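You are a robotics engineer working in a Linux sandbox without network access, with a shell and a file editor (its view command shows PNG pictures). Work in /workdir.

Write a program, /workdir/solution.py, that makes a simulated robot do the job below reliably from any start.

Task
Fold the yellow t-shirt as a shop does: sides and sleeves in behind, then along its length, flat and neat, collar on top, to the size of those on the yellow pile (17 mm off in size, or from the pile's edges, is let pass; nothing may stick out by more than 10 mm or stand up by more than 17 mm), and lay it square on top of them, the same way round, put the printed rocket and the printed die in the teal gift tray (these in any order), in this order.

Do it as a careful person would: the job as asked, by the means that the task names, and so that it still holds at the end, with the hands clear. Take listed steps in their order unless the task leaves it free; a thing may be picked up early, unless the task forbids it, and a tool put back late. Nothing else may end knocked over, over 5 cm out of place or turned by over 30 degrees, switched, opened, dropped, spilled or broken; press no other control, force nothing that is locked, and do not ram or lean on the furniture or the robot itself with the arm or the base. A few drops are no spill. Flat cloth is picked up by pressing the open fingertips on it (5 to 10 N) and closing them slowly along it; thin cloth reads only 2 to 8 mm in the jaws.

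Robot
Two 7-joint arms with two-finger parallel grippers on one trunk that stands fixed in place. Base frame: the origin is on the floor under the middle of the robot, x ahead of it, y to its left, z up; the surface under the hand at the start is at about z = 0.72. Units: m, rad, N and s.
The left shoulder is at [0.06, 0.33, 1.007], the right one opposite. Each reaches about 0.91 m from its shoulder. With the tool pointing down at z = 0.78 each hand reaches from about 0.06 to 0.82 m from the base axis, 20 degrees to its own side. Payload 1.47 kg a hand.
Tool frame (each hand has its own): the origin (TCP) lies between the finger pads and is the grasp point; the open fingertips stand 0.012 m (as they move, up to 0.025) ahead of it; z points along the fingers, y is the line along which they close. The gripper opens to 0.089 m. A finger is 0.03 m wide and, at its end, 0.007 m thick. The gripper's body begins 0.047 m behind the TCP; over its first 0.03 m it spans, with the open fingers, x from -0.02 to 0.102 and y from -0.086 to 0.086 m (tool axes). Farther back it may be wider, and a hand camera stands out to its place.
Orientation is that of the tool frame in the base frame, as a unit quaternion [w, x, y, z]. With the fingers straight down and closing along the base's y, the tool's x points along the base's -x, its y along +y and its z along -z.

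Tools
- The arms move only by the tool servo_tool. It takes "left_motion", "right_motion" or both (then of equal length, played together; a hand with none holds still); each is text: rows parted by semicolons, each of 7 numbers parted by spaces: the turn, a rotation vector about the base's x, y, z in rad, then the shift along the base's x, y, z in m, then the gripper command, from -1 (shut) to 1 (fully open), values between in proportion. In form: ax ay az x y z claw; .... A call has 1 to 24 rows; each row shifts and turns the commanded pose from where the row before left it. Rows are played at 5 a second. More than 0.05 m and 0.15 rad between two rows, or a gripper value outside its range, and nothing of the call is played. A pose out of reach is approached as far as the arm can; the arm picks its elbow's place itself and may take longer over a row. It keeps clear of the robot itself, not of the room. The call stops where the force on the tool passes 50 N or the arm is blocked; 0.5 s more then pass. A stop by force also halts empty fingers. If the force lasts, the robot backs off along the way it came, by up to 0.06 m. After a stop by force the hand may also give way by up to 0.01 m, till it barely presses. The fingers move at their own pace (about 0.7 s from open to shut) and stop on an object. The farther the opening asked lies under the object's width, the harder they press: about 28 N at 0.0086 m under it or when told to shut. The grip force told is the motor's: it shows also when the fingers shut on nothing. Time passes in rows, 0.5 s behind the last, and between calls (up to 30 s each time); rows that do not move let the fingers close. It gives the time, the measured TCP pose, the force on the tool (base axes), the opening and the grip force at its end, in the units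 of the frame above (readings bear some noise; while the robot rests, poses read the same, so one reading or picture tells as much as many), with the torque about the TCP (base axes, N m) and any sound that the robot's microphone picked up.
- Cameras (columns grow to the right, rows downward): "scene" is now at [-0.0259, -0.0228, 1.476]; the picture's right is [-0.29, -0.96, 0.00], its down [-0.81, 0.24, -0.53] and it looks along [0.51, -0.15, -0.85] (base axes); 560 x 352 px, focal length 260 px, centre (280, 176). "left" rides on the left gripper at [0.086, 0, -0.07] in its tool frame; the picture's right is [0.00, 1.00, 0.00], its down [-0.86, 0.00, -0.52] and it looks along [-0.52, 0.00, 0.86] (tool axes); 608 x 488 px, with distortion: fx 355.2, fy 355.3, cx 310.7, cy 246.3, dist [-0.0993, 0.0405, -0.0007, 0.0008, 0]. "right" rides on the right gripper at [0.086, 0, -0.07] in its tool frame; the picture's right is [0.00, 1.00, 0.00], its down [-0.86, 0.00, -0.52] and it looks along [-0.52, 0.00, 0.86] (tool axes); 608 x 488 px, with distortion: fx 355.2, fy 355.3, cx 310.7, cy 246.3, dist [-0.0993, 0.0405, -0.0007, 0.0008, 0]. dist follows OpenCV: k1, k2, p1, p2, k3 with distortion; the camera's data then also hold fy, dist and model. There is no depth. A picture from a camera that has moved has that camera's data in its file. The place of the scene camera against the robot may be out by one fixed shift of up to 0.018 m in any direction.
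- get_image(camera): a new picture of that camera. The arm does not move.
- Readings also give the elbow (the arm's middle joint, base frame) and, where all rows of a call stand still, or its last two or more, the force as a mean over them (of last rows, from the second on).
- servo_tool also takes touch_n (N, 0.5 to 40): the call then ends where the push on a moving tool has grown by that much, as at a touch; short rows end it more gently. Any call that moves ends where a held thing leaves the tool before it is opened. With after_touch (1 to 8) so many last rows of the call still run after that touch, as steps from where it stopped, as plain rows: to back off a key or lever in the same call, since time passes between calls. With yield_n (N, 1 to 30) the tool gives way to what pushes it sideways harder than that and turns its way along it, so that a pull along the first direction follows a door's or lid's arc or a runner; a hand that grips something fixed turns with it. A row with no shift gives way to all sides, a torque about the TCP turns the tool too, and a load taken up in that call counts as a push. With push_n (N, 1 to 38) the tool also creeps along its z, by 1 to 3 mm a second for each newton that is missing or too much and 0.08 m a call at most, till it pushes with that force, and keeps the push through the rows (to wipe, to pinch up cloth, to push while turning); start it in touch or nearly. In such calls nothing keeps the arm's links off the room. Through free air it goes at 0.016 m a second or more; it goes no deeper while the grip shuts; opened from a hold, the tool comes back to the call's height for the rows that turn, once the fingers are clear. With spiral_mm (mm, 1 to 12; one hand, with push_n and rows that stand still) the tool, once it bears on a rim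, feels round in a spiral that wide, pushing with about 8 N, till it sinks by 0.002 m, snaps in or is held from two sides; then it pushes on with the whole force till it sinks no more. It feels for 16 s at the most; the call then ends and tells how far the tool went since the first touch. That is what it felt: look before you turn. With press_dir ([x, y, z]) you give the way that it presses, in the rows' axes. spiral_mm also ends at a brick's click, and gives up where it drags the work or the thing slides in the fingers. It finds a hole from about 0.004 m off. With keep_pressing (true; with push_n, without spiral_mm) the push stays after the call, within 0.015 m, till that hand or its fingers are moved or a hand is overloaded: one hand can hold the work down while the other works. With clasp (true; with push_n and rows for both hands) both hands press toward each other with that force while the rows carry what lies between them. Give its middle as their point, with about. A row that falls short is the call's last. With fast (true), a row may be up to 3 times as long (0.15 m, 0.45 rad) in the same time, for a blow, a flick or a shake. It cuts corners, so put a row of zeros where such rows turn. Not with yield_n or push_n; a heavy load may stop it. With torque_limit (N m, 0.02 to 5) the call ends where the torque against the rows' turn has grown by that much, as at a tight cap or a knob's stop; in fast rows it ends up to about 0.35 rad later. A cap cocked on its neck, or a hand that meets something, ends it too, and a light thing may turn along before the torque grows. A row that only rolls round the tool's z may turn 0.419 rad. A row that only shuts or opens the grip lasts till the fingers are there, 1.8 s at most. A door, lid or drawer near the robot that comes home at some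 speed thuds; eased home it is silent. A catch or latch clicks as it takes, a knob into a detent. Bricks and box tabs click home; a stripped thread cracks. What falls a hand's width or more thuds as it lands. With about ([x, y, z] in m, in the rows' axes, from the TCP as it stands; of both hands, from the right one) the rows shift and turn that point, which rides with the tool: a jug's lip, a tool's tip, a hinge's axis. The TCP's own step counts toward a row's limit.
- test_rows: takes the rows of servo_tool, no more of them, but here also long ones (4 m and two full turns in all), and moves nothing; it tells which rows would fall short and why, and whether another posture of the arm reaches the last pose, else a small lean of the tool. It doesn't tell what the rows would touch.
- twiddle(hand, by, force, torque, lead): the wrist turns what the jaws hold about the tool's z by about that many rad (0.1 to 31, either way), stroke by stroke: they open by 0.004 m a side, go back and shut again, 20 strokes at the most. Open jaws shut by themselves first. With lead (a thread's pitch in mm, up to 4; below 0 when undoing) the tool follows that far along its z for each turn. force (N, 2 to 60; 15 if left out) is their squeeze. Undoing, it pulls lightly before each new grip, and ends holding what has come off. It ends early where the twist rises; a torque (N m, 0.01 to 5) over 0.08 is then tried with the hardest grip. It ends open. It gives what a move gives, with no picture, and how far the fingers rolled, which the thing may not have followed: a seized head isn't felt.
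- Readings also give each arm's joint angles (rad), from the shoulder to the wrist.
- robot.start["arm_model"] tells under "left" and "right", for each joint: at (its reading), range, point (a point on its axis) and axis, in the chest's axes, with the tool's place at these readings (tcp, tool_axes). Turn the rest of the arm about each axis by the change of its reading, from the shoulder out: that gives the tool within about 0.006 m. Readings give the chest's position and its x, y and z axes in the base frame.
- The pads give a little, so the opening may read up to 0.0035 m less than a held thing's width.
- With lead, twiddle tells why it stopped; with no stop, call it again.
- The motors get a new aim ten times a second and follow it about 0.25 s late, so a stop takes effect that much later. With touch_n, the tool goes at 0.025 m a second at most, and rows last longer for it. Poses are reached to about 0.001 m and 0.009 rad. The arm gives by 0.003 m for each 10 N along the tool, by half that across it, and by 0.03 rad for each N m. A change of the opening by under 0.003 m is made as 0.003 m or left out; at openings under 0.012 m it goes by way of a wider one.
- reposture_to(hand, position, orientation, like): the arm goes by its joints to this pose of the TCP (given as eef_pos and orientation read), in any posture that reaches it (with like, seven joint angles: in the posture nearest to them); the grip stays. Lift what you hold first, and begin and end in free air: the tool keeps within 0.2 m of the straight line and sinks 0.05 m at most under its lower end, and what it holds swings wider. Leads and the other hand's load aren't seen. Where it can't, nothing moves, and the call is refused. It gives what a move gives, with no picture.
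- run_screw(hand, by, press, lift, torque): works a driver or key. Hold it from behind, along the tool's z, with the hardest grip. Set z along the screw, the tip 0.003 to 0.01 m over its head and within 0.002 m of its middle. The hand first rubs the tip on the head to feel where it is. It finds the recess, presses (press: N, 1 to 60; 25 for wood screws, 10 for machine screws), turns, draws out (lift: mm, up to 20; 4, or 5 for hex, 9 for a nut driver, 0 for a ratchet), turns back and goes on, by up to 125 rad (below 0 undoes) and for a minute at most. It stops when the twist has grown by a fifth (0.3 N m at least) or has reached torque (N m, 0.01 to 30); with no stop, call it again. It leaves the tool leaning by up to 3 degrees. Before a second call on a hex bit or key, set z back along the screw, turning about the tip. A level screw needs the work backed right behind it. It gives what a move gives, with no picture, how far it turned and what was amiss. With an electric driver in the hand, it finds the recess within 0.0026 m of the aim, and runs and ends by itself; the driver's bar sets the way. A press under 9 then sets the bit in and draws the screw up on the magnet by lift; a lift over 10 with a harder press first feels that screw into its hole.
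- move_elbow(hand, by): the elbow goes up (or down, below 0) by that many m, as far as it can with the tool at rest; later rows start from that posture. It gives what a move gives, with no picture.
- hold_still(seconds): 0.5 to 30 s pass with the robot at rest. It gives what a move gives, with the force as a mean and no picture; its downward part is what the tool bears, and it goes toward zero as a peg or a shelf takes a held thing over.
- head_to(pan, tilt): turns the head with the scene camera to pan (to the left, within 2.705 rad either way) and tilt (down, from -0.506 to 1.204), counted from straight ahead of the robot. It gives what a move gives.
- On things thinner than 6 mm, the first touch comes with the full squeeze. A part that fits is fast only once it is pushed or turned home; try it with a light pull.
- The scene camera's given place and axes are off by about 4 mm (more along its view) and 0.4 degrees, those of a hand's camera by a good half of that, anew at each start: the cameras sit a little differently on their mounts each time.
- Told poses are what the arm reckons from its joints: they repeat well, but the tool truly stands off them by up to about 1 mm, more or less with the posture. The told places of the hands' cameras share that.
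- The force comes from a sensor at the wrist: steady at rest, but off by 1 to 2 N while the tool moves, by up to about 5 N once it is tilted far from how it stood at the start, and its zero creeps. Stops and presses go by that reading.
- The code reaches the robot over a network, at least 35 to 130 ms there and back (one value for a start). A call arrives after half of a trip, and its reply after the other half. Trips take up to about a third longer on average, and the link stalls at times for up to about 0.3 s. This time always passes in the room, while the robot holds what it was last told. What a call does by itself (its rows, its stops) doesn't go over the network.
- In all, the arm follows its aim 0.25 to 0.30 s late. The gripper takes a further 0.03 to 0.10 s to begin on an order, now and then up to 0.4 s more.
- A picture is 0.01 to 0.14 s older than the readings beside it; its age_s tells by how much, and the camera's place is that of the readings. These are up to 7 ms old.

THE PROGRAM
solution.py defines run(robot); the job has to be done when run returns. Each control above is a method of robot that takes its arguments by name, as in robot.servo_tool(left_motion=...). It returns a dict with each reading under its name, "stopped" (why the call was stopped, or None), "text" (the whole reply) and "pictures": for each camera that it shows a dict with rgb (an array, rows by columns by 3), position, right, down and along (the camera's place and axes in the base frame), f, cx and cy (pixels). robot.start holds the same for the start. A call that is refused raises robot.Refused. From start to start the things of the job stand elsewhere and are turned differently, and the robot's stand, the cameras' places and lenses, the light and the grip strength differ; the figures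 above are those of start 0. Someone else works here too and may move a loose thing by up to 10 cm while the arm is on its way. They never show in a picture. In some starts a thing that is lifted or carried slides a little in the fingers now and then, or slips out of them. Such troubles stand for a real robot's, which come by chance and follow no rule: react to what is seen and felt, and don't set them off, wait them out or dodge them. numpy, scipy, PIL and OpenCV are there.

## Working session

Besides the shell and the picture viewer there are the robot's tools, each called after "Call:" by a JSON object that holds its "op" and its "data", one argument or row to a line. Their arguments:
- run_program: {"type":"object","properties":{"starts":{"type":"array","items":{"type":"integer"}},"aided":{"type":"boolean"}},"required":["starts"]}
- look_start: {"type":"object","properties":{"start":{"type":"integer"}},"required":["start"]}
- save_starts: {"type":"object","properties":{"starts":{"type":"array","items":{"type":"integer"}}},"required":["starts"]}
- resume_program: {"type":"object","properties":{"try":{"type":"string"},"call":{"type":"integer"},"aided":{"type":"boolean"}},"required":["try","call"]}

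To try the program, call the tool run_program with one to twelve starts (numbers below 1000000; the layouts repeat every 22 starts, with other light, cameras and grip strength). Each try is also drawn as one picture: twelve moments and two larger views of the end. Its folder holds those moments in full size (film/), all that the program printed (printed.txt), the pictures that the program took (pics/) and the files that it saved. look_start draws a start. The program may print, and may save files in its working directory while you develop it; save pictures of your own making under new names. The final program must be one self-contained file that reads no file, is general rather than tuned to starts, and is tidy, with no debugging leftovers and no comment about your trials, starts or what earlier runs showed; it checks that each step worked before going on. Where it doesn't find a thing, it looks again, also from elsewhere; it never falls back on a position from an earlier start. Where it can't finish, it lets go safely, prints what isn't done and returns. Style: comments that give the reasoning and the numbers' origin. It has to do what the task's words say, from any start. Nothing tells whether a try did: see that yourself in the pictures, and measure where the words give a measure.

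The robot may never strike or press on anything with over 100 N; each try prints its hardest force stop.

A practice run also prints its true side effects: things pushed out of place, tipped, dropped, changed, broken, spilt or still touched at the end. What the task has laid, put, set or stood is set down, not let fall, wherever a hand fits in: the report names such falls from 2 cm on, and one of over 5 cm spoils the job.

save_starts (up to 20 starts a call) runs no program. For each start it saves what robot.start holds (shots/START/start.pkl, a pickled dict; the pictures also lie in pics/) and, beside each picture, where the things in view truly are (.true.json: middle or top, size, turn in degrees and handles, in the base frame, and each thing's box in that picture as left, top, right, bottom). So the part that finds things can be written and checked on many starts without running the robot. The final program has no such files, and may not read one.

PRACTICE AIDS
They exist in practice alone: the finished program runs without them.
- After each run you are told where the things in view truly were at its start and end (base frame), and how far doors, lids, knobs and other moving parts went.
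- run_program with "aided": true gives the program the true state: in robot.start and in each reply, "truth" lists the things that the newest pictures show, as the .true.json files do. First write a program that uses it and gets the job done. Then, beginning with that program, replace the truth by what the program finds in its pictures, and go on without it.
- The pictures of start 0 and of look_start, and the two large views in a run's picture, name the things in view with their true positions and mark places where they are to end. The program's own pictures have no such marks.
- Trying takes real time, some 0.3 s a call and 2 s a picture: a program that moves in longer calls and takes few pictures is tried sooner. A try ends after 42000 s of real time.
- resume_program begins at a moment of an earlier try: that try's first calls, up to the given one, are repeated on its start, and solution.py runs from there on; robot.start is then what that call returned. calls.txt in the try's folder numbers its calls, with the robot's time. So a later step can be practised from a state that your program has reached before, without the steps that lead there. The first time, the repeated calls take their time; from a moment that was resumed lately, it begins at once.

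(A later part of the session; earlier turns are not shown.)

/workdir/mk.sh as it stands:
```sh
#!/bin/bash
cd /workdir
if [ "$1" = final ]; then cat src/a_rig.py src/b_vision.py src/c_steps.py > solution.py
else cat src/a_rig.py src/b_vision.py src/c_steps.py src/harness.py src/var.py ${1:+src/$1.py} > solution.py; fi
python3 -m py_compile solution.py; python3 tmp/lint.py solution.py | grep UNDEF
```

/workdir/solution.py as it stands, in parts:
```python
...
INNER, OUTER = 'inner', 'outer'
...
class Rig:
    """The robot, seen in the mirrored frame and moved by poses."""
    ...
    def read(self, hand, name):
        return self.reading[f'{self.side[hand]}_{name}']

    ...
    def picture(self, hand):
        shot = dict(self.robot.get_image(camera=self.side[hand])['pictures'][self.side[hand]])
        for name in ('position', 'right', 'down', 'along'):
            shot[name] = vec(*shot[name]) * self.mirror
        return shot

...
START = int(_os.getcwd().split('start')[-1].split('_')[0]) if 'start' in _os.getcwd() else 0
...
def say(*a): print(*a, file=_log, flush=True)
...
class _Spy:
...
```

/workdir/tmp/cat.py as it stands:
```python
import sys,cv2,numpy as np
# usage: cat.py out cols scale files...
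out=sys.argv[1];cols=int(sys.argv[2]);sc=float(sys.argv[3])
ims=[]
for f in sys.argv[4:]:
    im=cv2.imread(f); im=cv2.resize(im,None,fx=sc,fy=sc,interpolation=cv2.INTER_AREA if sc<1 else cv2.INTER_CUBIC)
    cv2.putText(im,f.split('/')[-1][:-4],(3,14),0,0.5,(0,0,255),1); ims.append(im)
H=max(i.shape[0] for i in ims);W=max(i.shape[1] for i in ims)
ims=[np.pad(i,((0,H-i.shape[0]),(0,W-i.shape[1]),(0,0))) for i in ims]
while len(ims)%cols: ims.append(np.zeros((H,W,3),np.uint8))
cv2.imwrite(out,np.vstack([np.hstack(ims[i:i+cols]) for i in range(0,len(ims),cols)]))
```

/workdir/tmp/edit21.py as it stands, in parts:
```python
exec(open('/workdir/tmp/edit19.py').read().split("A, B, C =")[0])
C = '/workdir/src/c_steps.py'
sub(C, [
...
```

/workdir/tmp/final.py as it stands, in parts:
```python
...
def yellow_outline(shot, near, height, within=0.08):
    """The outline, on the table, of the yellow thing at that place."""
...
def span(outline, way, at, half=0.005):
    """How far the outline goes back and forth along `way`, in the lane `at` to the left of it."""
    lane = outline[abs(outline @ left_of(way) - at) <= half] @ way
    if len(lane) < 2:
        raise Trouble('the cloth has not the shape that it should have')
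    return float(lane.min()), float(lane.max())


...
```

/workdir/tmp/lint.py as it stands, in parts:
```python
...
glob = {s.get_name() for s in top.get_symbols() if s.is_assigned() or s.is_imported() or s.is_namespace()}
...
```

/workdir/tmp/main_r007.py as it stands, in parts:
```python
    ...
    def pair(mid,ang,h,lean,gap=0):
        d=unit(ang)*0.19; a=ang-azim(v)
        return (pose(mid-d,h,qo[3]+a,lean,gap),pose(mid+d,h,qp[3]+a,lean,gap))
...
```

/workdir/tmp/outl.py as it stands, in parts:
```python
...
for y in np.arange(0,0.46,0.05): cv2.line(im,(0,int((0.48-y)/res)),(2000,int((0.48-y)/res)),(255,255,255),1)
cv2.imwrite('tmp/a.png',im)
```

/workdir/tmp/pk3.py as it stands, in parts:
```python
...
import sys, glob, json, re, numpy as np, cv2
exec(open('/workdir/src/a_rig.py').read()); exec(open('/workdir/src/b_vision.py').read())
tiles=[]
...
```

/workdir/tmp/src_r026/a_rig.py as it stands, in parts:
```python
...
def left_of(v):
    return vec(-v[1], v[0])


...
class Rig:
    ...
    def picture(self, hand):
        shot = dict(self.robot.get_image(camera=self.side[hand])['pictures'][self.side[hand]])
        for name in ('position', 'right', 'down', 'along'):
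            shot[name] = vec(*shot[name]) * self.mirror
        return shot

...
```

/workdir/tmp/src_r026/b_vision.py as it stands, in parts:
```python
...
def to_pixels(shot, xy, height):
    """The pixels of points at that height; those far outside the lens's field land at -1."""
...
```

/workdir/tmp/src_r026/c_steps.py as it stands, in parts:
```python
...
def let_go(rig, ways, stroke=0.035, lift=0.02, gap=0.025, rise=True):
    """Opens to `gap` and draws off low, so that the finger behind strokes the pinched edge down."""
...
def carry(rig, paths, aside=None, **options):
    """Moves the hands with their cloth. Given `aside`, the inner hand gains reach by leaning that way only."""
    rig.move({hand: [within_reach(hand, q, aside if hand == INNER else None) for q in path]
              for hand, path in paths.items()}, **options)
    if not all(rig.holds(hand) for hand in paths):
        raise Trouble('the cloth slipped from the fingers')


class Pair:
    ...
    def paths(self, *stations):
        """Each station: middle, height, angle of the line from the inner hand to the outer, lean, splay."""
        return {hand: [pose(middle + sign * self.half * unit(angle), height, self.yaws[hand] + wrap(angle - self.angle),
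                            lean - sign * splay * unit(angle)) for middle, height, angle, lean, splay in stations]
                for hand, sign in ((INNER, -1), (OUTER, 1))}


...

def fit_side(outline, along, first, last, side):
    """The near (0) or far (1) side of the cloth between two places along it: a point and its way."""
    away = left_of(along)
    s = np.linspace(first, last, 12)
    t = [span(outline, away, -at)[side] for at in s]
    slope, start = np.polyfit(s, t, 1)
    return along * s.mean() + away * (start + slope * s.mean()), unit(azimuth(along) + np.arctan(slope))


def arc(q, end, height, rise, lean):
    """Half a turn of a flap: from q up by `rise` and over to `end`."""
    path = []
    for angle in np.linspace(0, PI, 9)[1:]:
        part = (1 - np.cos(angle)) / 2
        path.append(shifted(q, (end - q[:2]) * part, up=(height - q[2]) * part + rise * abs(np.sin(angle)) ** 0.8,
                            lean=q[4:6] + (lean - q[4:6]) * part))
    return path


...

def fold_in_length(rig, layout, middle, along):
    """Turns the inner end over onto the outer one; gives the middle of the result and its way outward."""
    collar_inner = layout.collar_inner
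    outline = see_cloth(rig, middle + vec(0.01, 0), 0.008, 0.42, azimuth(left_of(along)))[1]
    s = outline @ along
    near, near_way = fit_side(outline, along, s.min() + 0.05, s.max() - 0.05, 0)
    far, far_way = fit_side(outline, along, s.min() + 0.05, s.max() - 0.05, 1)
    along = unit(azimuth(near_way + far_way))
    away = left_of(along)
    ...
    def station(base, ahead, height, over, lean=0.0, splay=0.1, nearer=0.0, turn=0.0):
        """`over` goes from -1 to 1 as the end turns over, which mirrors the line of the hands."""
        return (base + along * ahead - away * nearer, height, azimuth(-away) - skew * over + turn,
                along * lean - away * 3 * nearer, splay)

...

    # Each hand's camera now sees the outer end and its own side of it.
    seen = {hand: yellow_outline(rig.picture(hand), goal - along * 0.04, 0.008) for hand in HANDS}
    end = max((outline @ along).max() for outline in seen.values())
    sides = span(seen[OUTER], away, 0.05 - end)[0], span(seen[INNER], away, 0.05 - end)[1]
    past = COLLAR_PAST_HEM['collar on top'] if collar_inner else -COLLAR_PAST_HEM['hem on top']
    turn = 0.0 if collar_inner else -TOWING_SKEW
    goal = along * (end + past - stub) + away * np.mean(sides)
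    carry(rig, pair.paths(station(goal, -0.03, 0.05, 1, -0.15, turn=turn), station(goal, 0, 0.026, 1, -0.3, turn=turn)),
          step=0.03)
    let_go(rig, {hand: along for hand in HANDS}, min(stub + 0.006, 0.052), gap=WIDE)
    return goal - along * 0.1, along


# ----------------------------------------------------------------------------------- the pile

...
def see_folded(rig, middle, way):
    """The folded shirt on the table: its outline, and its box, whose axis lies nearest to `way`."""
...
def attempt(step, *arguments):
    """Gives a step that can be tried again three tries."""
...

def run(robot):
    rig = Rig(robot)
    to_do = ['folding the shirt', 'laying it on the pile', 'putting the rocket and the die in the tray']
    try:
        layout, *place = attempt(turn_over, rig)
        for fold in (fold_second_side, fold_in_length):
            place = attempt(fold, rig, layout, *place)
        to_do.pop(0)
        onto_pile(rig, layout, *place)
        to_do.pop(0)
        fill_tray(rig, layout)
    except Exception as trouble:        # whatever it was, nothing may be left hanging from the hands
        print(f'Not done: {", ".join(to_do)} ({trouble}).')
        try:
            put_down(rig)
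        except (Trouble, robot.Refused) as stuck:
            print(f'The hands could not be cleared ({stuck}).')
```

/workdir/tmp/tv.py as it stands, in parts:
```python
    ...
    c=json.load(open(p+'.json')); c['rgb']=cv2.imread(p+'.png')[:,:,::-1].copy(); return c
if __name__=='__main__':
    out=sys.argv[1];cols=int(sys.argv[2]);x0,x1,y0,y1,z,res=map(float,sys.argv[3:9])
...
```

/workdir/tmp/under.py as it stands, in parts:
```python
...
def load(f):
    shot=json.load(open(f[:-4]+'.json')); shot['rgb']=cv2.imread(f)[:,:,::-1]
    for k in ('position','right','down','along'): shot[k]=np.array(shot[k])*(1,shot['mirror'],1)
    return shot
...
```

```bash
cd /workdir
python3 - <<'E'
src=open('src/c_steps.py').read()
a=src.index('def fold_in_length'); b=src.index('# ----------------------------------------------------------------------------------- the pile')
f=src[a:b]
old=f[f.index("    carry(rig, pair.paths(station(goal, -0.03, 0.05, 1, -0.15"):f.index("    let_go(rig, {hand: along")]
new='''    low = station(goal, -0.03, 0.05, 1, -0.15, turn=turn)
    say('FRAME', *goal, *along, end, *sides)
    def S(a, h, n, lean=0.0): return station(goal, a, h, 1, lean, nearer=n)
    def go(tag, *stations, step=0.03):
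        try: carry(rig, pair.paths(*stations), step=step)
        except Trouble as e: say('FAILED', tag, e)
        say('TAG', tag); rig.picture(INNER)
    go('base', low)
    k = STARTS.index(START)
    def provoke():
        go('hang', S(-0.1, 0.12, -0.01), S(-0.135, 0.185, -0.02), S(-0.11, 0.175, -0.02), step=0.04)
        go('prov', S(-0.09, 0.1, -0.02), low, step=0.04)
    provoke()
    if k % 2: go('recC', S(-0.06, 0.075, 0.05), S(-0.06, 0.06, 0.05), low)
    else: go('recD', S(-0.07, 0.08, 0.03), S(-0.11, 0.115, 0.055), S(-0.065, 0.07, 0.025), low)
    provoke()
    d = (0.04, 0.05, 0.06)[k // 2 % 3]
    go('up%d' % (d * 1000), S(-0.1, 0.11, 0.5 * d), S(-0.155, 0.175, d), S(-0.13, 0.135, d))
    go('recA%d' % (d * 1000), S(-0.1, 0.095, 0.9 * d), S(-0.06, 0.065, 0.3 * d), low, step=0.02)
    carry(rig, pair.paths(station(goal, 0, 0.026, 1, -0.3, turn=turn)), step=0.03)
'''
open('src/exp2.py','w').write('STARTS = [281, 229, 208, 218, 160, 222, 223, 224, 236, 237, 251, 230]\n'+f.replace(old,new)+'''
def run(robot):
    robot = _Spy(robot); rig = Rig(robot)
    try:
        layout, *place = attempt(turn_over, rig)
        for fold in (fold_second_side, fold_in_length):
            place = attempt(fold, rig, layout, *place)
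        say('TAG end'); see_folded(rig, place[0], -place[1])
    except Trouble as e:
        print('trouble', e); _tb.print_exc(file=_log)
''')
E
./mk.sh exp2; tail -42 solution.py; cat tmp/mock.py | head -40
```

```text
    # Each hand's camera now sees the outer end and its own side of it.
    seen = {hand: yellow_outline(rig.picture(hand), goal - along * 0.04, 0.008) for hand in HANDS}
    end = max((outline @ along).max() for outline in seen.values())
    sides = span(seen[OUTER], away, 0.05 - end)[0], span(seen[INNER], away, 0.05 - end)[1]
    past = COLLAR_PAST_HEM['collar on top'] if collar_inner else -COLLAR_PAST_HEM['hem on top']
    turn = 0.0 if collar_inner else -TOWING_SKEW
    goal = along * (end + past - stub) + away * np.mean(sides)
    low = station(goal, -0.03, 0.05, 1, -0.15, turn=turn)
    say('FRAME', *goal, *along, end, *sides)
    def S(a, h, n, lean=0.0): return station(goal, a, h, 1, lean, nearer=n)
    def go(tag, *stations, step=0.03):
        try: carry(rig, pair.paths(*stations), step=step)
        except Trouble as e: say('FAILED', tag, e)
        say('TAG', tag); rig.picture(INNER)
    go('base', low)
    k = STARTS.index(START)
    def provoke():
        go('hang', S(-0.1, 0.12, -0.01), S(-0.135, 0.185, -0.02), S(-0.11, 0.175, -0.02), step=0.04)
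        go('prov', S(-0.09, 0.1, -0.02), low, step=0.04)
    provoke()
    if k % 2: go('recC', S(-0.06, 0.075, 0.05), S(-0.06, 0.06, 0.05), low)
    else: go('recD', S(-0.07, 0.08, 0.03), S(-0.11, 0.115, 0.055), S(-0.065, 0.07, 0.025), low)
    provoke()
    d = (0.04, 0.05, 0.06)[k // 2 % 3]
    go('up%d' % (d * 1000), S(-0.1, 0.11, 0.5 * d), S(-0.155, 0.175, d), S(-0.13, 0.135, d))
    go('recA%d' % (d * 1000), S(-0.1, 0.095, 0.9 * d), S(-0.06, 0.065, 0.3 * d), low, step=0.02)
    carry(rig, pair.paths(station(goal, 0, 0.026, 1, -0.3, turn=turn)), step=0.03)
    let_go(rig, {hand: along for hand in HANDS}, min(stub + 0.006, 0.052), gap=WIDE)
    return goal - along * 0.1, along



def run(robot):
    robot = _Spy(robot); rig = Rig(robot)
    try:
        layout, *place = attempt(turn_over, rig)
        for fold in (fold_second_side, fold_in_length):
            place = attempt(fold, rig, layout, *place)
        say('TAG end'); see_folded(rig, place[0], -place[1])
    except Trouble as e:
        print('trouble', e); _tb.print_exc(file=_log)
"""mock.py RUNDIR: smoke test of solution.py with an ideal robot and the pictures of an earlier run"""
import sys, os, glob, json, pickle, traceback, cv2, numpy as np
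from scipy.spatial.transform import Rotation as R
d = os.path.abspath(sys.argv[1]); s = int(d.split('start')[-1])
os.makedirs(f'/workdir/tmp/mock_start{s}', exist_ok=True); os.chdir(f'/workdir/tmp/mock_start{s}')
files = sorted(glob.glob(d + '/p*.json'))
def pick(*keys, no=()): return [f for f in files if any(k in os.path.basename(f) for k in keys) and not any(k in os.path.basename(f) for k in no)]
piles = pick('see_pile')
Q = {'Layout': files[:4], 'take_fold_line': pick('take_fold_line') or files[:1] + pick('seen_at'), 'fold_second_side': pick('fold_second_side'), 'fold_in_length': pick('fold_in_length'),
     'see_folded': pick('see_package', 'see_folded'), 'see_pile': piles[:1], 'lay_on_pile': pick('lay_on_pile', no=['see_package', 'see_folded']), 'put_in_tray': pick('put_in_tray'), 'find': pick('find'), 'stereo': files[:1]}
class Refused(Exception): pass
class Robot:
    Refused = Refused
    def __init__(s):
        s.start = pickle.load(open('/workdir/shots/0/start.pkl', 'rb')); s.t = 0
        s.p = {h: np.array(s.start[h + '_eef_pos']) for h in ('left', 'right')}
        s.r = {h: R.from_quat(np.roll(s.start[h + '_orientation'], -1)) for h in s.p}
        s.yaw = dict.fromkeys(s.p, 0.); s.o = dict.fromkeys(s.p, .089); s.calls = 0
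    def reply(s, push=False):
        L = {'t': s.t, 'stopped': None, 'text': ''}
        for h, sg in (('left', 1), ('right', -1)):
            az = np.arctan2(s.p[h][1] - .33 * sg, s.p[h][0] - .06)
            L.update({h + '_eef_pos': list(s.p[h]), h + '_orientation': list(np.roll(s.r[h].as_quat(), 1)), h + '_contact_force': [0, 0, 6 * push], h + '_torque': [0, 0, 0],
                      h + '_opening': s.o[h], h + '_joint angles': [-sg * az, 0, 0, 1, 0, 1, sg * (s.yaw[h] - az) - np.pi]})
        return L
    def servo_tool(s, left_motion=None, right_motion=None, **o):
        names = [f.name for f in traceback.extract_stack()]; s.calls += 1
        if left_motion and right_motion: assert left_motion.count(';') == right_motion.count(';')
        for h, m in (('left', left_motion), ('right', right_motion)):
            if not m: continue
            rows = np.array([[float(v) for v in r.split()] for r in m.split(';')]); assert len(rows) <= 24
            for r in rows:
                assert np.linalg.norm(r[:3]) <= .15 and np.linalg.norm(r[3:6]) <= .05 and abs(r[6]) <= 1, r
                s.p[h] = s.p[h] + r[3:6]; s.r[h] = R.from_rotvec(r[:3]) * s.r[h]; s.yaw[h] += r[2]
                s.o[h] = max((r[6] + 1) / 2 * .089, .025 if 'put_in_tray' in names else .006)
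        s.t += .5 + .2 * len(rows)
        return s.reply('push_n' in o)
    def reposture_to(s, **k): return s.reply()
    def get_image(s, camera):
        names = [f.name for f in traceback.extract_stack()][::-1]
```

Call:
{"op": "run_program", "data": {
  "starts": [281,229,208,218,160,222,223,224,236,237,251,230],
  "aided": true
}}

```text
start 281: the program ran to its end; ended at 137 s after 82 calls; force stops 0; side effects: none; picture: runs/027_start281/film.png
truly, at the start (base frame, m): yellow t-shirt middle [0.628, 0.298, 0.722], its own corners (two of the hem, then the upper outer ends) [[0.869, 0.146, 0.722], [0.849, 0.478, 0.722], [0.498, 0.542, 0.723], [0.529, 0.039, 0.723]], the middle of its top edge [0.425, 0.285, 0.722], 100% lying open; printed rocket middle [0.67, -0.054, 0.751], turned -35.0 degrees; teal gift tray top [0.445, -0.041, 0.724], turned 78.0 degrees; printed die middle [0.714, 0.015, 0.734], turned 31.0 degrees; teal gift tray middle [0.445, -0.041, 0.735], turned 78.0 degrees
truly, at the end (base frame, m): yellow t-shirt middle [0.374, 0.217, 0.734], its own corners (two of the hem, then the upper outer ends) [[0.383, 0.303, 0.735], [0.432, 0.286, 0.729], [0.44, 0.203, 0.729], [0.275, 0.259, 0.721]], the middle of its top edge [0.424, 0.324, 0.723], 29% lying open; printed rocket middle [0.67, -0.054, 0.751], turned -35.0 degrees; teal gift tray top [0.445, -0.041, 0.724], turned 78.0 degrees; printed die middle [0.714, 0.015, 0.734], turned 31.0 degrees; teal gift tray middle [0.445, -0.041, 0.735], turned 78.0 degrees

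start 229: the program ran to its end; ended at 139 s after 82 calls; force stops 0; side effects: none; picture: runs/027_start229/film.png
truly, at the start (base frame, m): yellow t-shirt middle [0.574, 0.241, 0.722], its own corners (two of the hem, then the upper outer ends) [[0.795, 0.062, 0.722], [0.815, 0.394, 0.722], [0.474, 0.5, 0.723], [0.445, -0.004, 0.723]], the middle of its top edge [0.371, 0.253, 0.722], 100% lying open; printed rocket middle [0.618, 0.003, 0.751], turned -72.0 degrees; teal gift tray top [0.504, -0.152, 0.724], turned 108.0 degrees; printed die middle [0.676, -0.121, 0.734], turned -53.0 degrees; teal gift tray middle [0.504, -0.152, 0.735], turned 108.0 degrees
truly, at the end (base frame, m): yellow t-shirt middle [0.36, 0.199, 0.734], its own corners (two of the hem, then the upper outer ends) [[0.34, 0.29, 0.727], [0.391, 0.271, 0.73], [0.401, 0.22, 0.729], [0.259, 0.227, 0.723]], the middle of its top edge [0.403, 0.259, 0.758], 26% lying open; printed rocket middle [0.618, 0.003, 0.751], turned -72.0 degrees; teal gift tray top [0.504, -0.152, 0.724], turned 108.0 degrees; printed die middle [0.676, -0.121, 0.734], turned -53.0 degrees; teal gift tray middle [0.504, -0.152, 0.735], turned 108.0 degrees

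start 208: the program ran to its end; ended at 139 s after 88 calls; force stops 0; side effects: none; picture: runs/027_start208/film.png
truly, at the start (base frame, m): yellow t-shirt middle [0.593, 0.288, 0.722], its own corners (two of the hem, then the upper outer ends) [[0.831, 0.13, 0.722], [0.818, 0.463, 0.722], [0.468, 0.535, 0.723], [0.488, 0.031, 0.723]], the middle of its top edge [0.39, 0.28, 0.722], 100% lying open; printed rocket middle [0.735, -0.144, 0.751], turned 174.0 degrees; teal gift tray top [0.571, -0.075, 0.724], turned 79.0 degrees; printed die middle [0.716, 0.028, 0.734], turned -107.0 degrees; teal gift tray middle [0.571, -0.075, 0.735], turned 79.0 degrees
truly, at the end (base frame, m): yellow t-shirt middle [0.361, 0.184, 0.734], its own corners (two of the hem, then the upper outer ends) [[0.372, 0.273, 0.728], [0.418, 0.252, 0.73], [0.417, 0.163, 0.729], [0.325, 0.177, 0.729]], the middle of its top edge [0.408, 0.289, 0.725], 27% lying open; printed rocket middle [0.735, -0.144, 0.751], turned 174.0 degrees; teal gift tray top [0.571, -0.075, 0.724], turned 79.0 degrees; printed die middle [0.716, 0.028, 0.734], turned -107.0 degrees; teal gift tray middle [0.571, -0.075, 0.735], turned 79.0 degrees

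start 218: the program ran to its end; ended at 142 s after 83 calls; force stops 0; side effects: none; picture: runs/027_start218/film.png
truly, at the start (base frame, m): yellow t-shirt middle [0.628, 0.146, 0.722], its own corners (two of the hem, then the upper outer ends) [[0.853, -0.028, 0.722], [0.865, 0.304, 0.722], [0.522, 0.402, 0.723], [0.504, -0.102, 0.723]], the middle of its top edge [0.425, 0.153, 0.722], 100% lying open; printed rocket middle [0.699, -0.322, 0.751], turned -139.0 degrees; teal gift tray top [0.502, -0.225, 0.724], turned 81.0 degrees; printed die middle [0.756, -0.187, 0.734], turned -45.0 degrees; teal gift tray middle [0.502, -0.225, 0.735], turned 81.0 degrees
truly, at the end (base frame, m): yellow t-shirt middle [0.358, 0.092, 0.733], its own corners (two of the hem, then the upper outer ends) [[0.382, 0.174, 0.727], [0.425, 0.156, 0.729], [0.385, 0.111, 0.725], [0.278, 0.138, 0.721]], the middle of its top edge [0.39, 0.202, 0.722], 29% lying open; printed rocket middle [0.699, -0.322, 0.751], turned -139.0 degrees; teal gift tray top [0.502, -0.225, 0.724], turned 81.0 degrees; printed die middle [0.756, -0.187, 0.734], turned -45.0 degrees; teal gift tray middle [0.502, -0.225, 0.735], turned 81.0 degrees

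start 160: the program ran to its end; ended at 135 s after 81 calls; force stops 0; side effects: none; picture: runs/027_start160/film.png
truly, at the start (base frame, m): yellow t-shirt middle [0.623, 0.179, 0.722], its own corners (two of the hem, then the upper outer ends) [[0.866, 0.031, 0.722], [0.841, 0.363, 0.722], [0.49, 0.422, 0.723], [0.528, -0.081, 0.723]], the middle of its top edge [0.421, 0.164, 0.722], 100% lying open; printed rocket middle [0.764, -0.256, 0.751], turned 96.0 degrees; teal gift tray top [0.617, -0.214, 0.724], turned 92.0 degrees; printed die middle [0.634, -0.071, 0.734], turned 148.0 degrees
truly, at the end (base frame, m): yellow t-shirt middle [0.379, 0.091, 0.733], its own corners (two of the hem, then the upper outer ends) [[0.384, 0.175, 0.728], [0.432, 0.163, 0.73], [0.348, 0.122, 0.729], [0.425, 0.117, 0.734]], the middle of its top edge [0.416, 0.195, 0.722], 27% lying open; printed rocket middle [0.764, -0.256, 0.751], turned 96.0 degrees; teal gift tray top [0.617, -0.214, 0.724], turned 92.0 degrees; printed die middle [0.634, -0.071, 0.734], turned 148.0 degrees; teal gift tray middle [0.617, -0.214, 0.735], turned 92.0 degrees

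start 222: the program ran to its end; ended at 142 s after 82 calls; force stops 0; side effects: none; picture: runs/027_start222/film.png
truly, at the start (base frame, m): yellow t-shirt middle [0.59, 0.104, 0.722], its own corners (two of the hem, then the upper outer ends) [[0.821, -0.063, 0.722], [0.822, 0.27, 0.722], [0.476, 0.356, 0.723], [0.475, -0.148, 0.723]], the middle of its top edge [0.387, 0.104, 0.722], 100% lying open; printed rocket middle [0.675, -0.381, 0.751], turned -133.0 degrees; teal gift tray top [0.494, -0.249, 0.724], turned 72.0 degrees; printed die middle [0.7, -0.17, 0.734], turned 22.0 degrees; teal gift tray middle [0.494, -0.249, 0.735], turned 72.0 degrees
truly, at the end (base frame, m): yellow t-shirt middle [0.347, 0.083, 0.733], its own corners (two of the hem, then the upper outer ends) [[0.372, 0.164, 0.727], [0.418, 0.149, 0.73], [0.329, 0.11, 0.728], [0.304, 0.052, 0.729]], the middle of its top edge [0.411, 0.188, 0.722], 29% lying open; printed rocket middle [0.675, -0.381, 0.751], turned -133.0 degrees; teal gift tray top [0.494, -0.249, 0.724], turned 72.0 degrees; printed die middle [0.7, -0.17, 0.734], turned 22.0 degrees; teal gift tray middle [0.494, -0.249, 0.735], turned 72.0 degrees

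start 223: the program ran to its end; ended at 139 s after 83 calls; force stops 0; side effects: none; picture: runs/027_start223/film.png
truly, at the start (base frame, m): yellow t-shirt middle [0.54, 0.139, 0.722], its own corners (two of the hem, then the upper outer ends) [[0.77, -0.03, 0.722], [0.773, 0.303, 0.722], [0.428, 0.392, 0.723], [0.422, -0.112, 0.723]], the middle of its top edge [0.337, 0.141, 0.722], 100% lying open; printed rocket middle [0.793, -0.246, 0.751], turned 92.0 degrees; teal gift tray top [0.579, -0.3, 0.724], turned -163.0 degrees; printed die middle [0.727, -0.092, 0.734], turned -22.0 degrees; teal gift tray middle [0.579, -0.3, 0.735], turned -163.0 degrees
truly, at the end (base frame, m): yellow t-shirt middle [0.387, 0.09, 0.734], its own corners (two of the hem, then the upper outer ends) [[0.378, 0.178, 0.728], [0.439, 0.165, 0.734], [0.449, 0.074, 0.729], [0.304, 0.129, 0.734]], the middle of its top edge [0.425, 0.198, 0.73], 28% lying open; printed rocket middle [0.793, -0.246, 0.751], turned 92.0 degrees; teal gift tray top [0.579, -0.3, 0.724], turned -163.0 degrees; printed die middle [0.727, -0.092, 0.734], turned -22.0 degrees; teal gift tray middle [0.579, -0.3, 0.735], turned -163.0 degrees

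start 224: the program ran to its end; ended at 144 s after 83 calls; force stops 0; side effects: none; picture: runs/027_start224/film.png
truly, at the start (base frame, m): yellow t-shirt middle [0.607, 0.274, 0.722], its own corners (two of the hem, then the upper outer ends) [[0.848, 0.121, 0.722], [0.828, 0.454, 0.722], [0.477, 0.518, 0.723], [0.508, 0.015, 0.723]], the middle of its top edge [0.404, 0.261, 0.722], 100% lying open; printed rocket middle [0.648, -0.04, 0.751], turned 0.0 degrees; teal gift tray top [0.53, -0.119, 0.724], turned 11.0 degrees; printed die middle [0.669, 0.046, 0.734], turned -153.0 degrees; teal gift tray middle [0.53, -0.119, 0.735], turned 11.0 degrees
truly, at the end (base frame, m): yellow t-shirt middle [0.365, 0.196, 0.734], its own corners (two of the hem, then the upper outer ends) [[0.365, 0.288, 0.729], [0.412, 0.272, 0.73], [0.372, 0.227, 0.725], [0.252, 0.231, 0.721]], the middle of its top edge [0.406, 0.303, 0.729], 28% lying open; printed rocket middle [0.648, -0.04, 0.751], turned 0.0 degrees; teal gift tray top [0.53, -0.119, 0.724], turned 11.0 degrees; printed die middle [0.669, 0.046, 0.734], turned -153.0 degrees; teal gift tray middle [0.53, -0.119, 0.735], turned 11.0 degrees

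start 236: the program ran to its end; ended at 132 s after 83 calls; force stops 0; side effects: none; picture: runs/027_start236/film.png
truly, at the start (base frame, m): yellow t-shirt middle [0.679, 0.131, 0.722], its own corners (two of the hem, then the upper outer ends) [[0.914, -0.031, 0.722], [0.907, 0.302, 0.722], [0.559, 0.381, 0.723], [0.569, -0.124, 0.723]], the middle of its top edge [0.476, 0.127, 0.722], 100% lying open; printed rocket middle [0.711, -0.183, 0.751], turned 158.0 degrees; teal gift tray top [0.588, -0.238, 0.724], turned 94.0 degrees; printed die middle [0.744, -0.108, 0.734], turned -54.0 degrees; teal gift tray middle [0.588, -0.238, 0.735], turned 94.0 degrees
truly, at the end (base frame, m): yellow t-shirt middle [0.368, 0.096, 0.733], its own corners (two of the hem, then the upper outer ends) [[0.387, 0.185, 0.727], [0.439, 0.165, 0.729], [0.39, 0.113, 0.725], [0.381, 0.075, 0.742]], the middle of its top edge [0.413, 0.206, 0.722], 28% lying open; printed rocket middle [0.711, -0.183, 0.751], turned 158.0 degrees; teal gift tray top [0.588, -0.238, 0.724], turned 94.0 degrees; printed die middle [0.744, -0.108, 0.734], turned -54.0 degrees; teal gift tray middle [0.588, -0.238, 0.735], turned 94.0 degrees

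start 237: the program ran to its end; ended at 135 s after 83 calls; force stops 0; side effects: none; picture: runs/027_start237/film.png
truly, at the start (base frame, m): yellow t-shirt middle [0.628, 0.298, 0.722], its own corners (two of the hem, then the upper outer ends) [[0.869, 0.146, 0.722], [0.849, 0.478, 0.722], [0.498, 0.542, 0.723], [0.529, 0.039, 0.723]], the middle of its top edge [0.425, 0.285, 0.722], 100% lying open; printed rocket middle [0.67, -0.054, 0.751], turned -35.0 degrees; teal gift tray top [0.445, -0.041, 0.724], turned 78.0 degrees; printed die middle [0.714, 0.015, 0.734], turned 31.0 degrees; teal gift tray middle [0.445, -0.041, 0.735], turned 78.0 degrees
truly, at the end (base frame, m): yellow t-shirt middle [0.374, 0.219, 0.733], its own corners (two of the hem, then the upper outer ends) [[0.386, 0.302, 0.729], [0.425, 0.284, 0.728], [0.423, 0.218, 0.73], [0.395, 0.206, 0.737]], the middle of its top edge [0.424, 0.325, 0.722], 28% lying open; printed rocket middle [0.67, -0.054, 0.751], turned -35.0 degrees; teal gift tray top [0.445, -0.041, 0.724], turned 78.0 degrees; printed die middle [0.714, 0.015, 0.734], turned 31.0 degrees; teal gift tray middle [0.445, -0.041, 0.735], turned 78.0 degrees

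start 251: the program ran to its end; ended at 139 s after 81 calls; force stops 0; side effects: none; picture: runs/027_start251/film.png
truly, at the start (base frame, m): yellow t-shirt middle [0.574, 0.241, 0.722], its own corners (two of the hem, then the upper outer ends) [[0.795, 0.062, 0.722], [0.815, 0.394, 0.722], [0.474, 0.5, 0.723], [0.445, -0.004, 0.723]], the middle of its top edge [0.371, 0.253, 0.722], 100% lying open; printed rocket middle [0.618, 0.003, 0.751], turned -72.0 degrees; teal gift tray top [0.504, -0.152, 0.724], turned 108.0 degrees; printed die middle [0.676, -0.121, 0.734], turned -53.0 degrees
truly, at the end (base frame, m): yellow t-shirt middle [0.352, 0.225, 0.734], its own corners (two of the hem, then the upper outer ends) [[0.369, 0.323, 0.725], [0.418, 0.283, 0.727], [0.412, 0.217, 0.729], [0.231, 0.287, 0.721]], the middle of its top edge [0.388, 0.324, 0.722], 30% lying open; printed rocket middle [0.618, 0.003, 0.751], turned -72.0 degrees; teal gift tray top [0.504, -0.152, 0.724], turned 108.0 degrees; printed die middle [0.676, -0.121, 0.734], turned -53.0 degrees; teal gift tray middle [0.504, -0.152, 0.735], turned 108.0 degrees
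  ( Trouble the shirt is not folded to the size of those on the pile ['see_folded'] )
trouble the shirt is not folded to the size of those on the pile

start 230: the program ran to its end; ended at 142 s after 87 calls; force stops 0; side effects: none; picture: runs/027_start230/film.png
truly, at the start (base frame, m): yellow t-shirt middle [0.593, 0.288, 0.722], its own corners (two of the hem, then the upper outer ends) [[0.831, 0.13, 0.722], [0.818, 0.463, 0.722], [0.468, 0.535, 0.723], [0.488, 0.031, 0.723]], the middle of its top edge [0.39, 0.28, 0.722], 100% lying open; printed rocket middle [0.735, -0.144, 0.751], turned 174.0 degrees; teal gift tray top [0.571, -0.075, 0.724], turned 79.0 degrees; printed die middle [0.716, 0.028, 0.734], turned -107.0 degrees; teal gift tray middle [0.571, -0.075, 0.735], turned 79.0 degrees
truly, at the end (base frame, m): yellow t-shirt middle [0.342, 0.169, 0.733], its own corners (two of the hem, then the upper outer ends) [[0.348, 0.258, 0.728], [0.402, 0.235, 0.731], [0.33, 0.2, 0.725], [0.263, 0.216, 0.723]], the middle of its top edge [0.394, 0.269, 0.722], 29% lying open; printed rocket middle [0.735, -0.144, 0.751], turned 174.0 degrees; teal gift tray top [0.571, -0.075, 0.724], turned 79.0 degrees; printed die middle [0.716, 0.028, 0.734], turned -107.0 degrees; teal gift tray middle [0.571, -0.075, 0.735], turned 79.0 degrees
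```

```bash
cd /workdir; ./mk.sh final; cat > tmp/e27.py <<'E'
import sys,glob,json,re,numpy as np
for d in sorted(glob.glob('runs/%s_start*'%sys.argv[1])):
    L=open(d+'/log.txt').read().split('\n'); out=[]; tag=None
    fr=[l for l in L if l.startswith('FRAME')][0].split()[1:]; v=list(map(float,fr)); goal=np.array(v[:2]); along=np.array(v[2:4]); away=np.array([-along[1],along[0]]); end=v[4]; mid=(v[5]+v[6])/2
    for l in L:
        if l.startswith('TAG'): tag=l.split()[1]
        if l.startswith('FAILED'): out.append('FAIL')
        if l.startswith('PIC') and tag:
            j=json.load(open(d+'/'+l.split()[1]+'.json')); t=[t for t in j['truth'] if t['name']=='yellow t-shirt'][0]
            oc=np.array(t['own_corners']); m=np.array([1,j['mirror']]); T=(oc[:,:2]*m@away-mid)*1e3
            out.append('%s %4.0f/%4.0f h%+.0f'%(tag,T[2],T[3],T[:2].mean())); tag=None
    w=[l for l in L if l.startswith('LOG see_folded')]
    print(d[14:],' | '.join(out), w[0][-16:-2] if w else '')
E
python3 tmp/e27.py 027; grep -c "short by\|TEXT" runs/027_start*/log.txt | tr '\n' ' '
```

```text
160 base   39/  46 h+9 | hang   71/  65 h+10 | prov   50/  49 h+8 | recD  -25/  42 h+8 | hang   59/  62 h+9 | prov   40/  42 h+6 | up60  -40/ -15 h+4 | recA60  -46/  30 h+5 | end  -45/  32 h+5 0.2303, 0.1894
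208 base  -45/  52 h+4 | hang   95/  75 h+3 | prov   82/  64 h+2 | recD   21/  44 h+0 | hang  107/  64 h+0 | prov   83/  55 h-1 | up50   48/ -50 h-1 | recA50   48/ -46 h+2 | end   51/ -42 h+4 0.2372, 0.2018
218 base   12/  41 h+16 | hang  103/  57 h+17 | prov   88/  43 h+16 | recC   46/  24 h+15 | hang  101/  23 h+16 | prov   84/   8 h+16 | up50   24/ -88 h+17 | recA50    5/-103 h+17 | end    7/-103 h+17 0.2362, 0.2047
222 base  -46/  46 h+12 | hang   65/  60 h+12 | prov   55/  37 h+11 | recC    1/  19 h+12 | hang   76/  29 h+11 | prov   64/  15 h+11 | up60  -44/ -48 h+12 | recA60  -40/ -51 h+12 | end  -38/ -48 h+14 0.2365, 0.2099
223 base   70/  43 h+3 | hang   93/  60 h+2 | prov  117/  52 h+2 | recD   41/  36 h+0 | hang  118/ -28 h-0 | prov   99/ -58 h-0 | up40   50/-109 h-1 | recA40   52/-100 h-0 | end   56/ -96 h-1 0.2280, 0.1951
224 base   -6/  28 h+4 | hang    5/  37 h+5 | prov   37/  29 h+3 | recC   30/   7 h+4 | hang   20/ -55 h+3 | prov   33/ -55 h+3 | up40  -32/-128 h+2 | recA40   -2/-121 h+2 | end   -3/-119 h-2 0.2389, 0.2201
229 base  -30/  54 h-3 | hang   83/  70 h-3 | prov   56/  56 h-4 | recC    6/  41 h-22 | hang   86/  23 h-21 | prov   64/ -53 h-21 | up40   33/-111 h-21 | recA40   25/-119 h-21 | end   25/-116 h-22 0.2203, 0.2101
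230 base   39/  48 h-1 | hang   89/  67 h+0 | prov   57/  51 h-4 | recC   19/  28 h-4 | hang   90/  -8 h-3 | prov   72/ -41 h-4 | up60   -9/-117 h-4 | recA60  -35/-107 h-2 | end  -33/-102 h-0 0.2323, 0.2015
236 base  -27/  51 h+10 | hang   78/  72 h+10 | prov   56/  56 h+7 | recD  -28/  29 h+11 | hang   74/  59 h+11 | prov   48/  44 h+9 | up50   -7/ -12 h+10 | recA50    7/   5 h+19 | end   10/   8 h+21 0.2325, 0.2085
237 base  -47/  53 h+5 | hang  122/  69 h+5 | prov   96/  58 h+5 | recC   77/  33 h+2 | hang  111/  54 h+0 | prov   93/  43 h+1 | up50   34/  -1 h-1 | recA50   38/  13 h+2 | end   41/  17 h+4 0.2381, 0.1997
251 base   59/  25 h+1 | hang  101/  55 h+0 | prov  129/  50 h+0 | recD   31/ -29 h+1 | hang   98/ -93 h+1 | prov  108/ -83 h+1 | up60   31/-166 h+1 | recA60   45/-145 h+7 | end   51/-142 h+10 
281 base  -38/  18 h+4 | hang  116/  38 h+4 | prov  103/  29 h+4 | recD   34/ -41 h+4 | hang  127/  -3 h+3 | prov  103/ -17 h+4 | up40   56/ -93 h+2 | recA40   56/-115 h+3 | end   58/-116 h+3 0.2382, 0.2175
runs/027_start160/log.txt:0 runs/027_start208/log.txt:0 runs/027_start218/log.txt:0 runs/027_start222/log.txt:0 runs/027_start223/log.txt:0 runs/027_start224/log.txt:0 runs/027_start229/log.txt:0 runs/027_start230/log.txt:0 runs/027_start236/log.txt:0 runs/027_start237/log.txt:0 runs/027_start251/log.txt:0 runs/027_start281/log.txt:0 
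```

```bash
cd /workdir; cat > tmp/e27v.py <<'E'
import sys,glob,json,re,numpy as np,cv2
exec(open('/workdir/src/a_rig.py').read()); exec(open('/workdir/src/b_vision.py').read())
def cases():
  for d in sorted(glob.glob('runs/027_start*')):
    L=open(d+'/log.txt').read().split('\n'); tag=None; n=0
    v=list(map(float,[l for l in L if l.startswith('FRAME')][0].split()[1:])); goal=np.array(v[:2]); along=np.array(v[2:4]); away=left_of(along); end=v[4]; sides=v[5:7]
    for l in L:
        if l.startswith('TAG'): tag=l.split()[1]
        if l.startswith('PIC') and tag:
            f=d+'/'+l.split()[1]; shot=json.load(open(f+'.json')); shot['rgb']=cv2.imread(f+'.png')[:,:,::-1]
            for k in ('position','right','down','along'): shot[k]=np.array(shot[k])*(1,shot['mirror'],1)
            t=[t for t in shot['truth'] if t['name']=='yellow t-shirt'][0]; tip=np.array(t['own_corners'][2][:2])*(1,shot['mirror'])
            n+=1; yield d[14:],n,tag,shot,goal,along,end,sides,tip; tag=None
if __name__=='__main__':
  tiles=[]
  for s,n,tag,shot,goal,along,end,sides,tip in cases():
    if not ((n==1 and s in '223 251 160 230 218 236') or (n==3 and s in '223 251 281 237 218 208') or (n==4 and s in '223 251 281 237 218 208')): continue
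    away=left_of(along); im=shot['rgb'][:,:,::-1].copy()
    line=np.array([along*(end-x)+away*sides[1] for x in np.linspace(0,.19,20)])
    cv2.polylines(im,[to_pixels(shot,line,.008).astype(np.int32)],False,(0,0,255),1)
    im=cv2.resize(im[:400],None,fx=.52,fy=.52,interpolation=cv2.INTER_AREA)
    cv2.putText(im,'%s %s %.0f'%(s,tag,1e3*(tip@away-np.mean(sides))),(3,14),0,.5,(0,0,255),1); tiles.append((n,im))
  tiles=[t for n,t in sorted(tiles,key=lambda t:t[0])]
  cv2.imwrite('tmp/a.png',np.vstack([np.hstack(tiles[i:i+6]) for i in range(0,18,6)]))
E
python3 tmp/e27v.py
```

```text
(no output)
```

View /workdir/tmp/a.png

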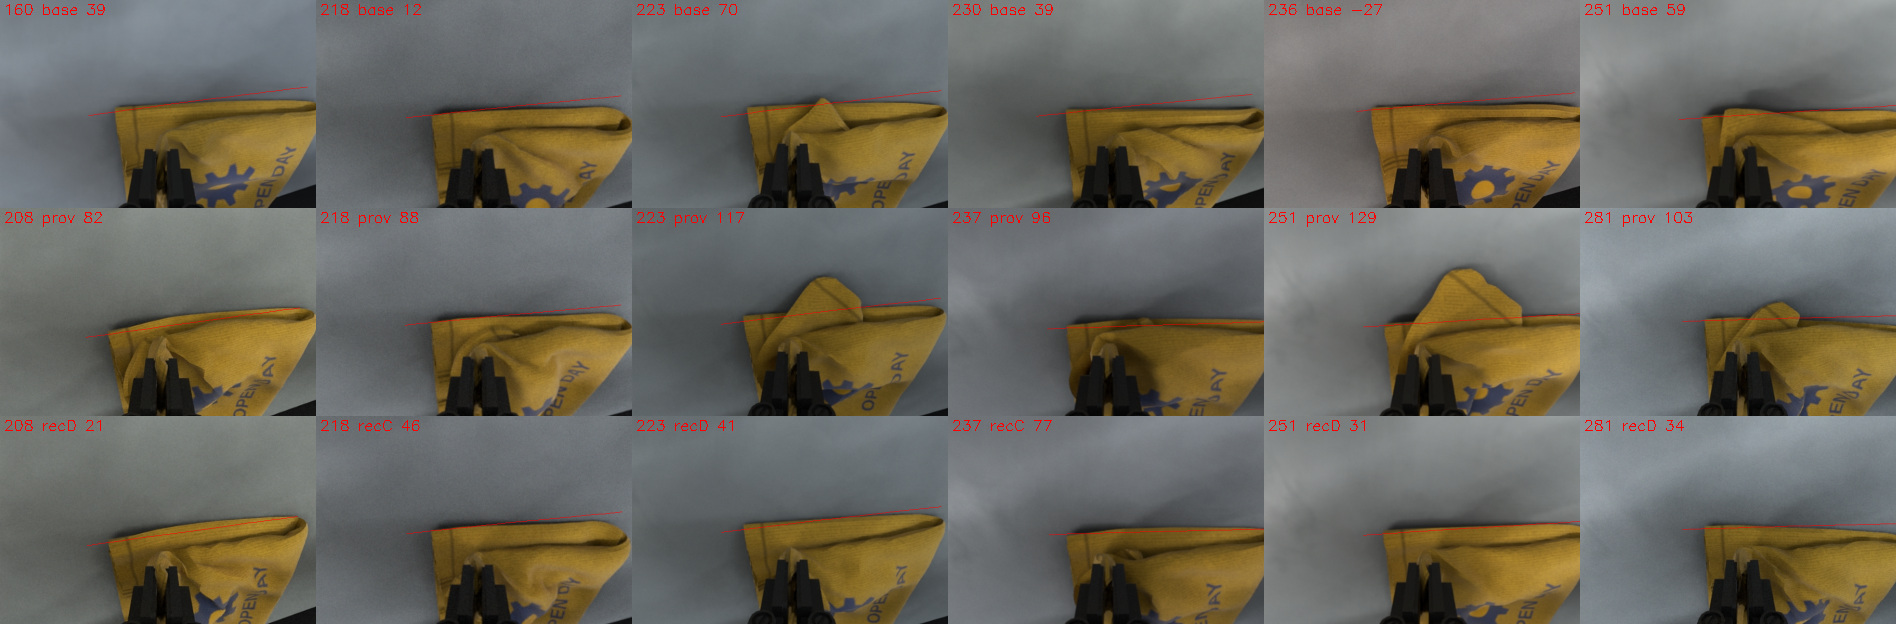

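```bash
cd /workdir; cat > tmp/e27d.py <<'E'
exec(open('/workdir/tmp/e27v.py').read().split("if __name__")[0])
src=open('/workdir/src/c_steps.py').read(); exec(src[src.index('def fit_side'):src.index('def arc(')])
rows={}
for s,n,tag,shot,goal,along,end,sides,tip in cases():
    if tag[:2] in ('ha','up','en'): continue
    away=left_of(along); o=yellow_outline(shot,goal-along*.04,.008)
    t=shot['truth'][[t['name'] for t in shot['truth']].index('yellow t-shirt')]
    hem=(np.array(t['own_corners'])[:2,:2]*(1,shot['mirror']))@along-end
    corner=span(o,along,sides[1]-.012)[1]
    p,way=fit_side(o,along,corner-.14,corner-.01,1)
    st=o[abs(o@along-corner+.075)<.065]
    rows.setdefault(s,['hem %+.0f %+.0f corner %+.0f'%(*hem*1e3,(corner-end)*1e3)]).append('%s %4.0f: %4.1f'%(tag[:4],1e3*(tip@away-np.mean(sides)),1e3*((st-p)@left_of(way)).max()))
for s,r in rows.items(): print(s,' | '.join(r))
E
python3 tmp/e27d.py; fs=""; for s in 160 208 218 222 223 224 229 230 236 237 251 281; do fs="$fs $(ls runs/027_start$s/p*fold_in_length.png | sed -n 2p)"; done; python3 tmp/cat.py tmp/a.png 6 0.52 $fs $(for s in 160 208 218 222 223 224 229 230 236 237 251 281; do ls runs/027_start$s/p*.png | tail -1; done)
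```

```text
Traceback (most recent call last):
  File "/workdir/tmp/e27d.py", line 9, in <module>
    corner=span(o,along,sides[1]-.012)[1]
           ~~~~^^^^^^^^^^^^^^^^^^^^^^^
  File "<string>", line 146, in span
Trouble: the cloth has not the shape that it should have
```

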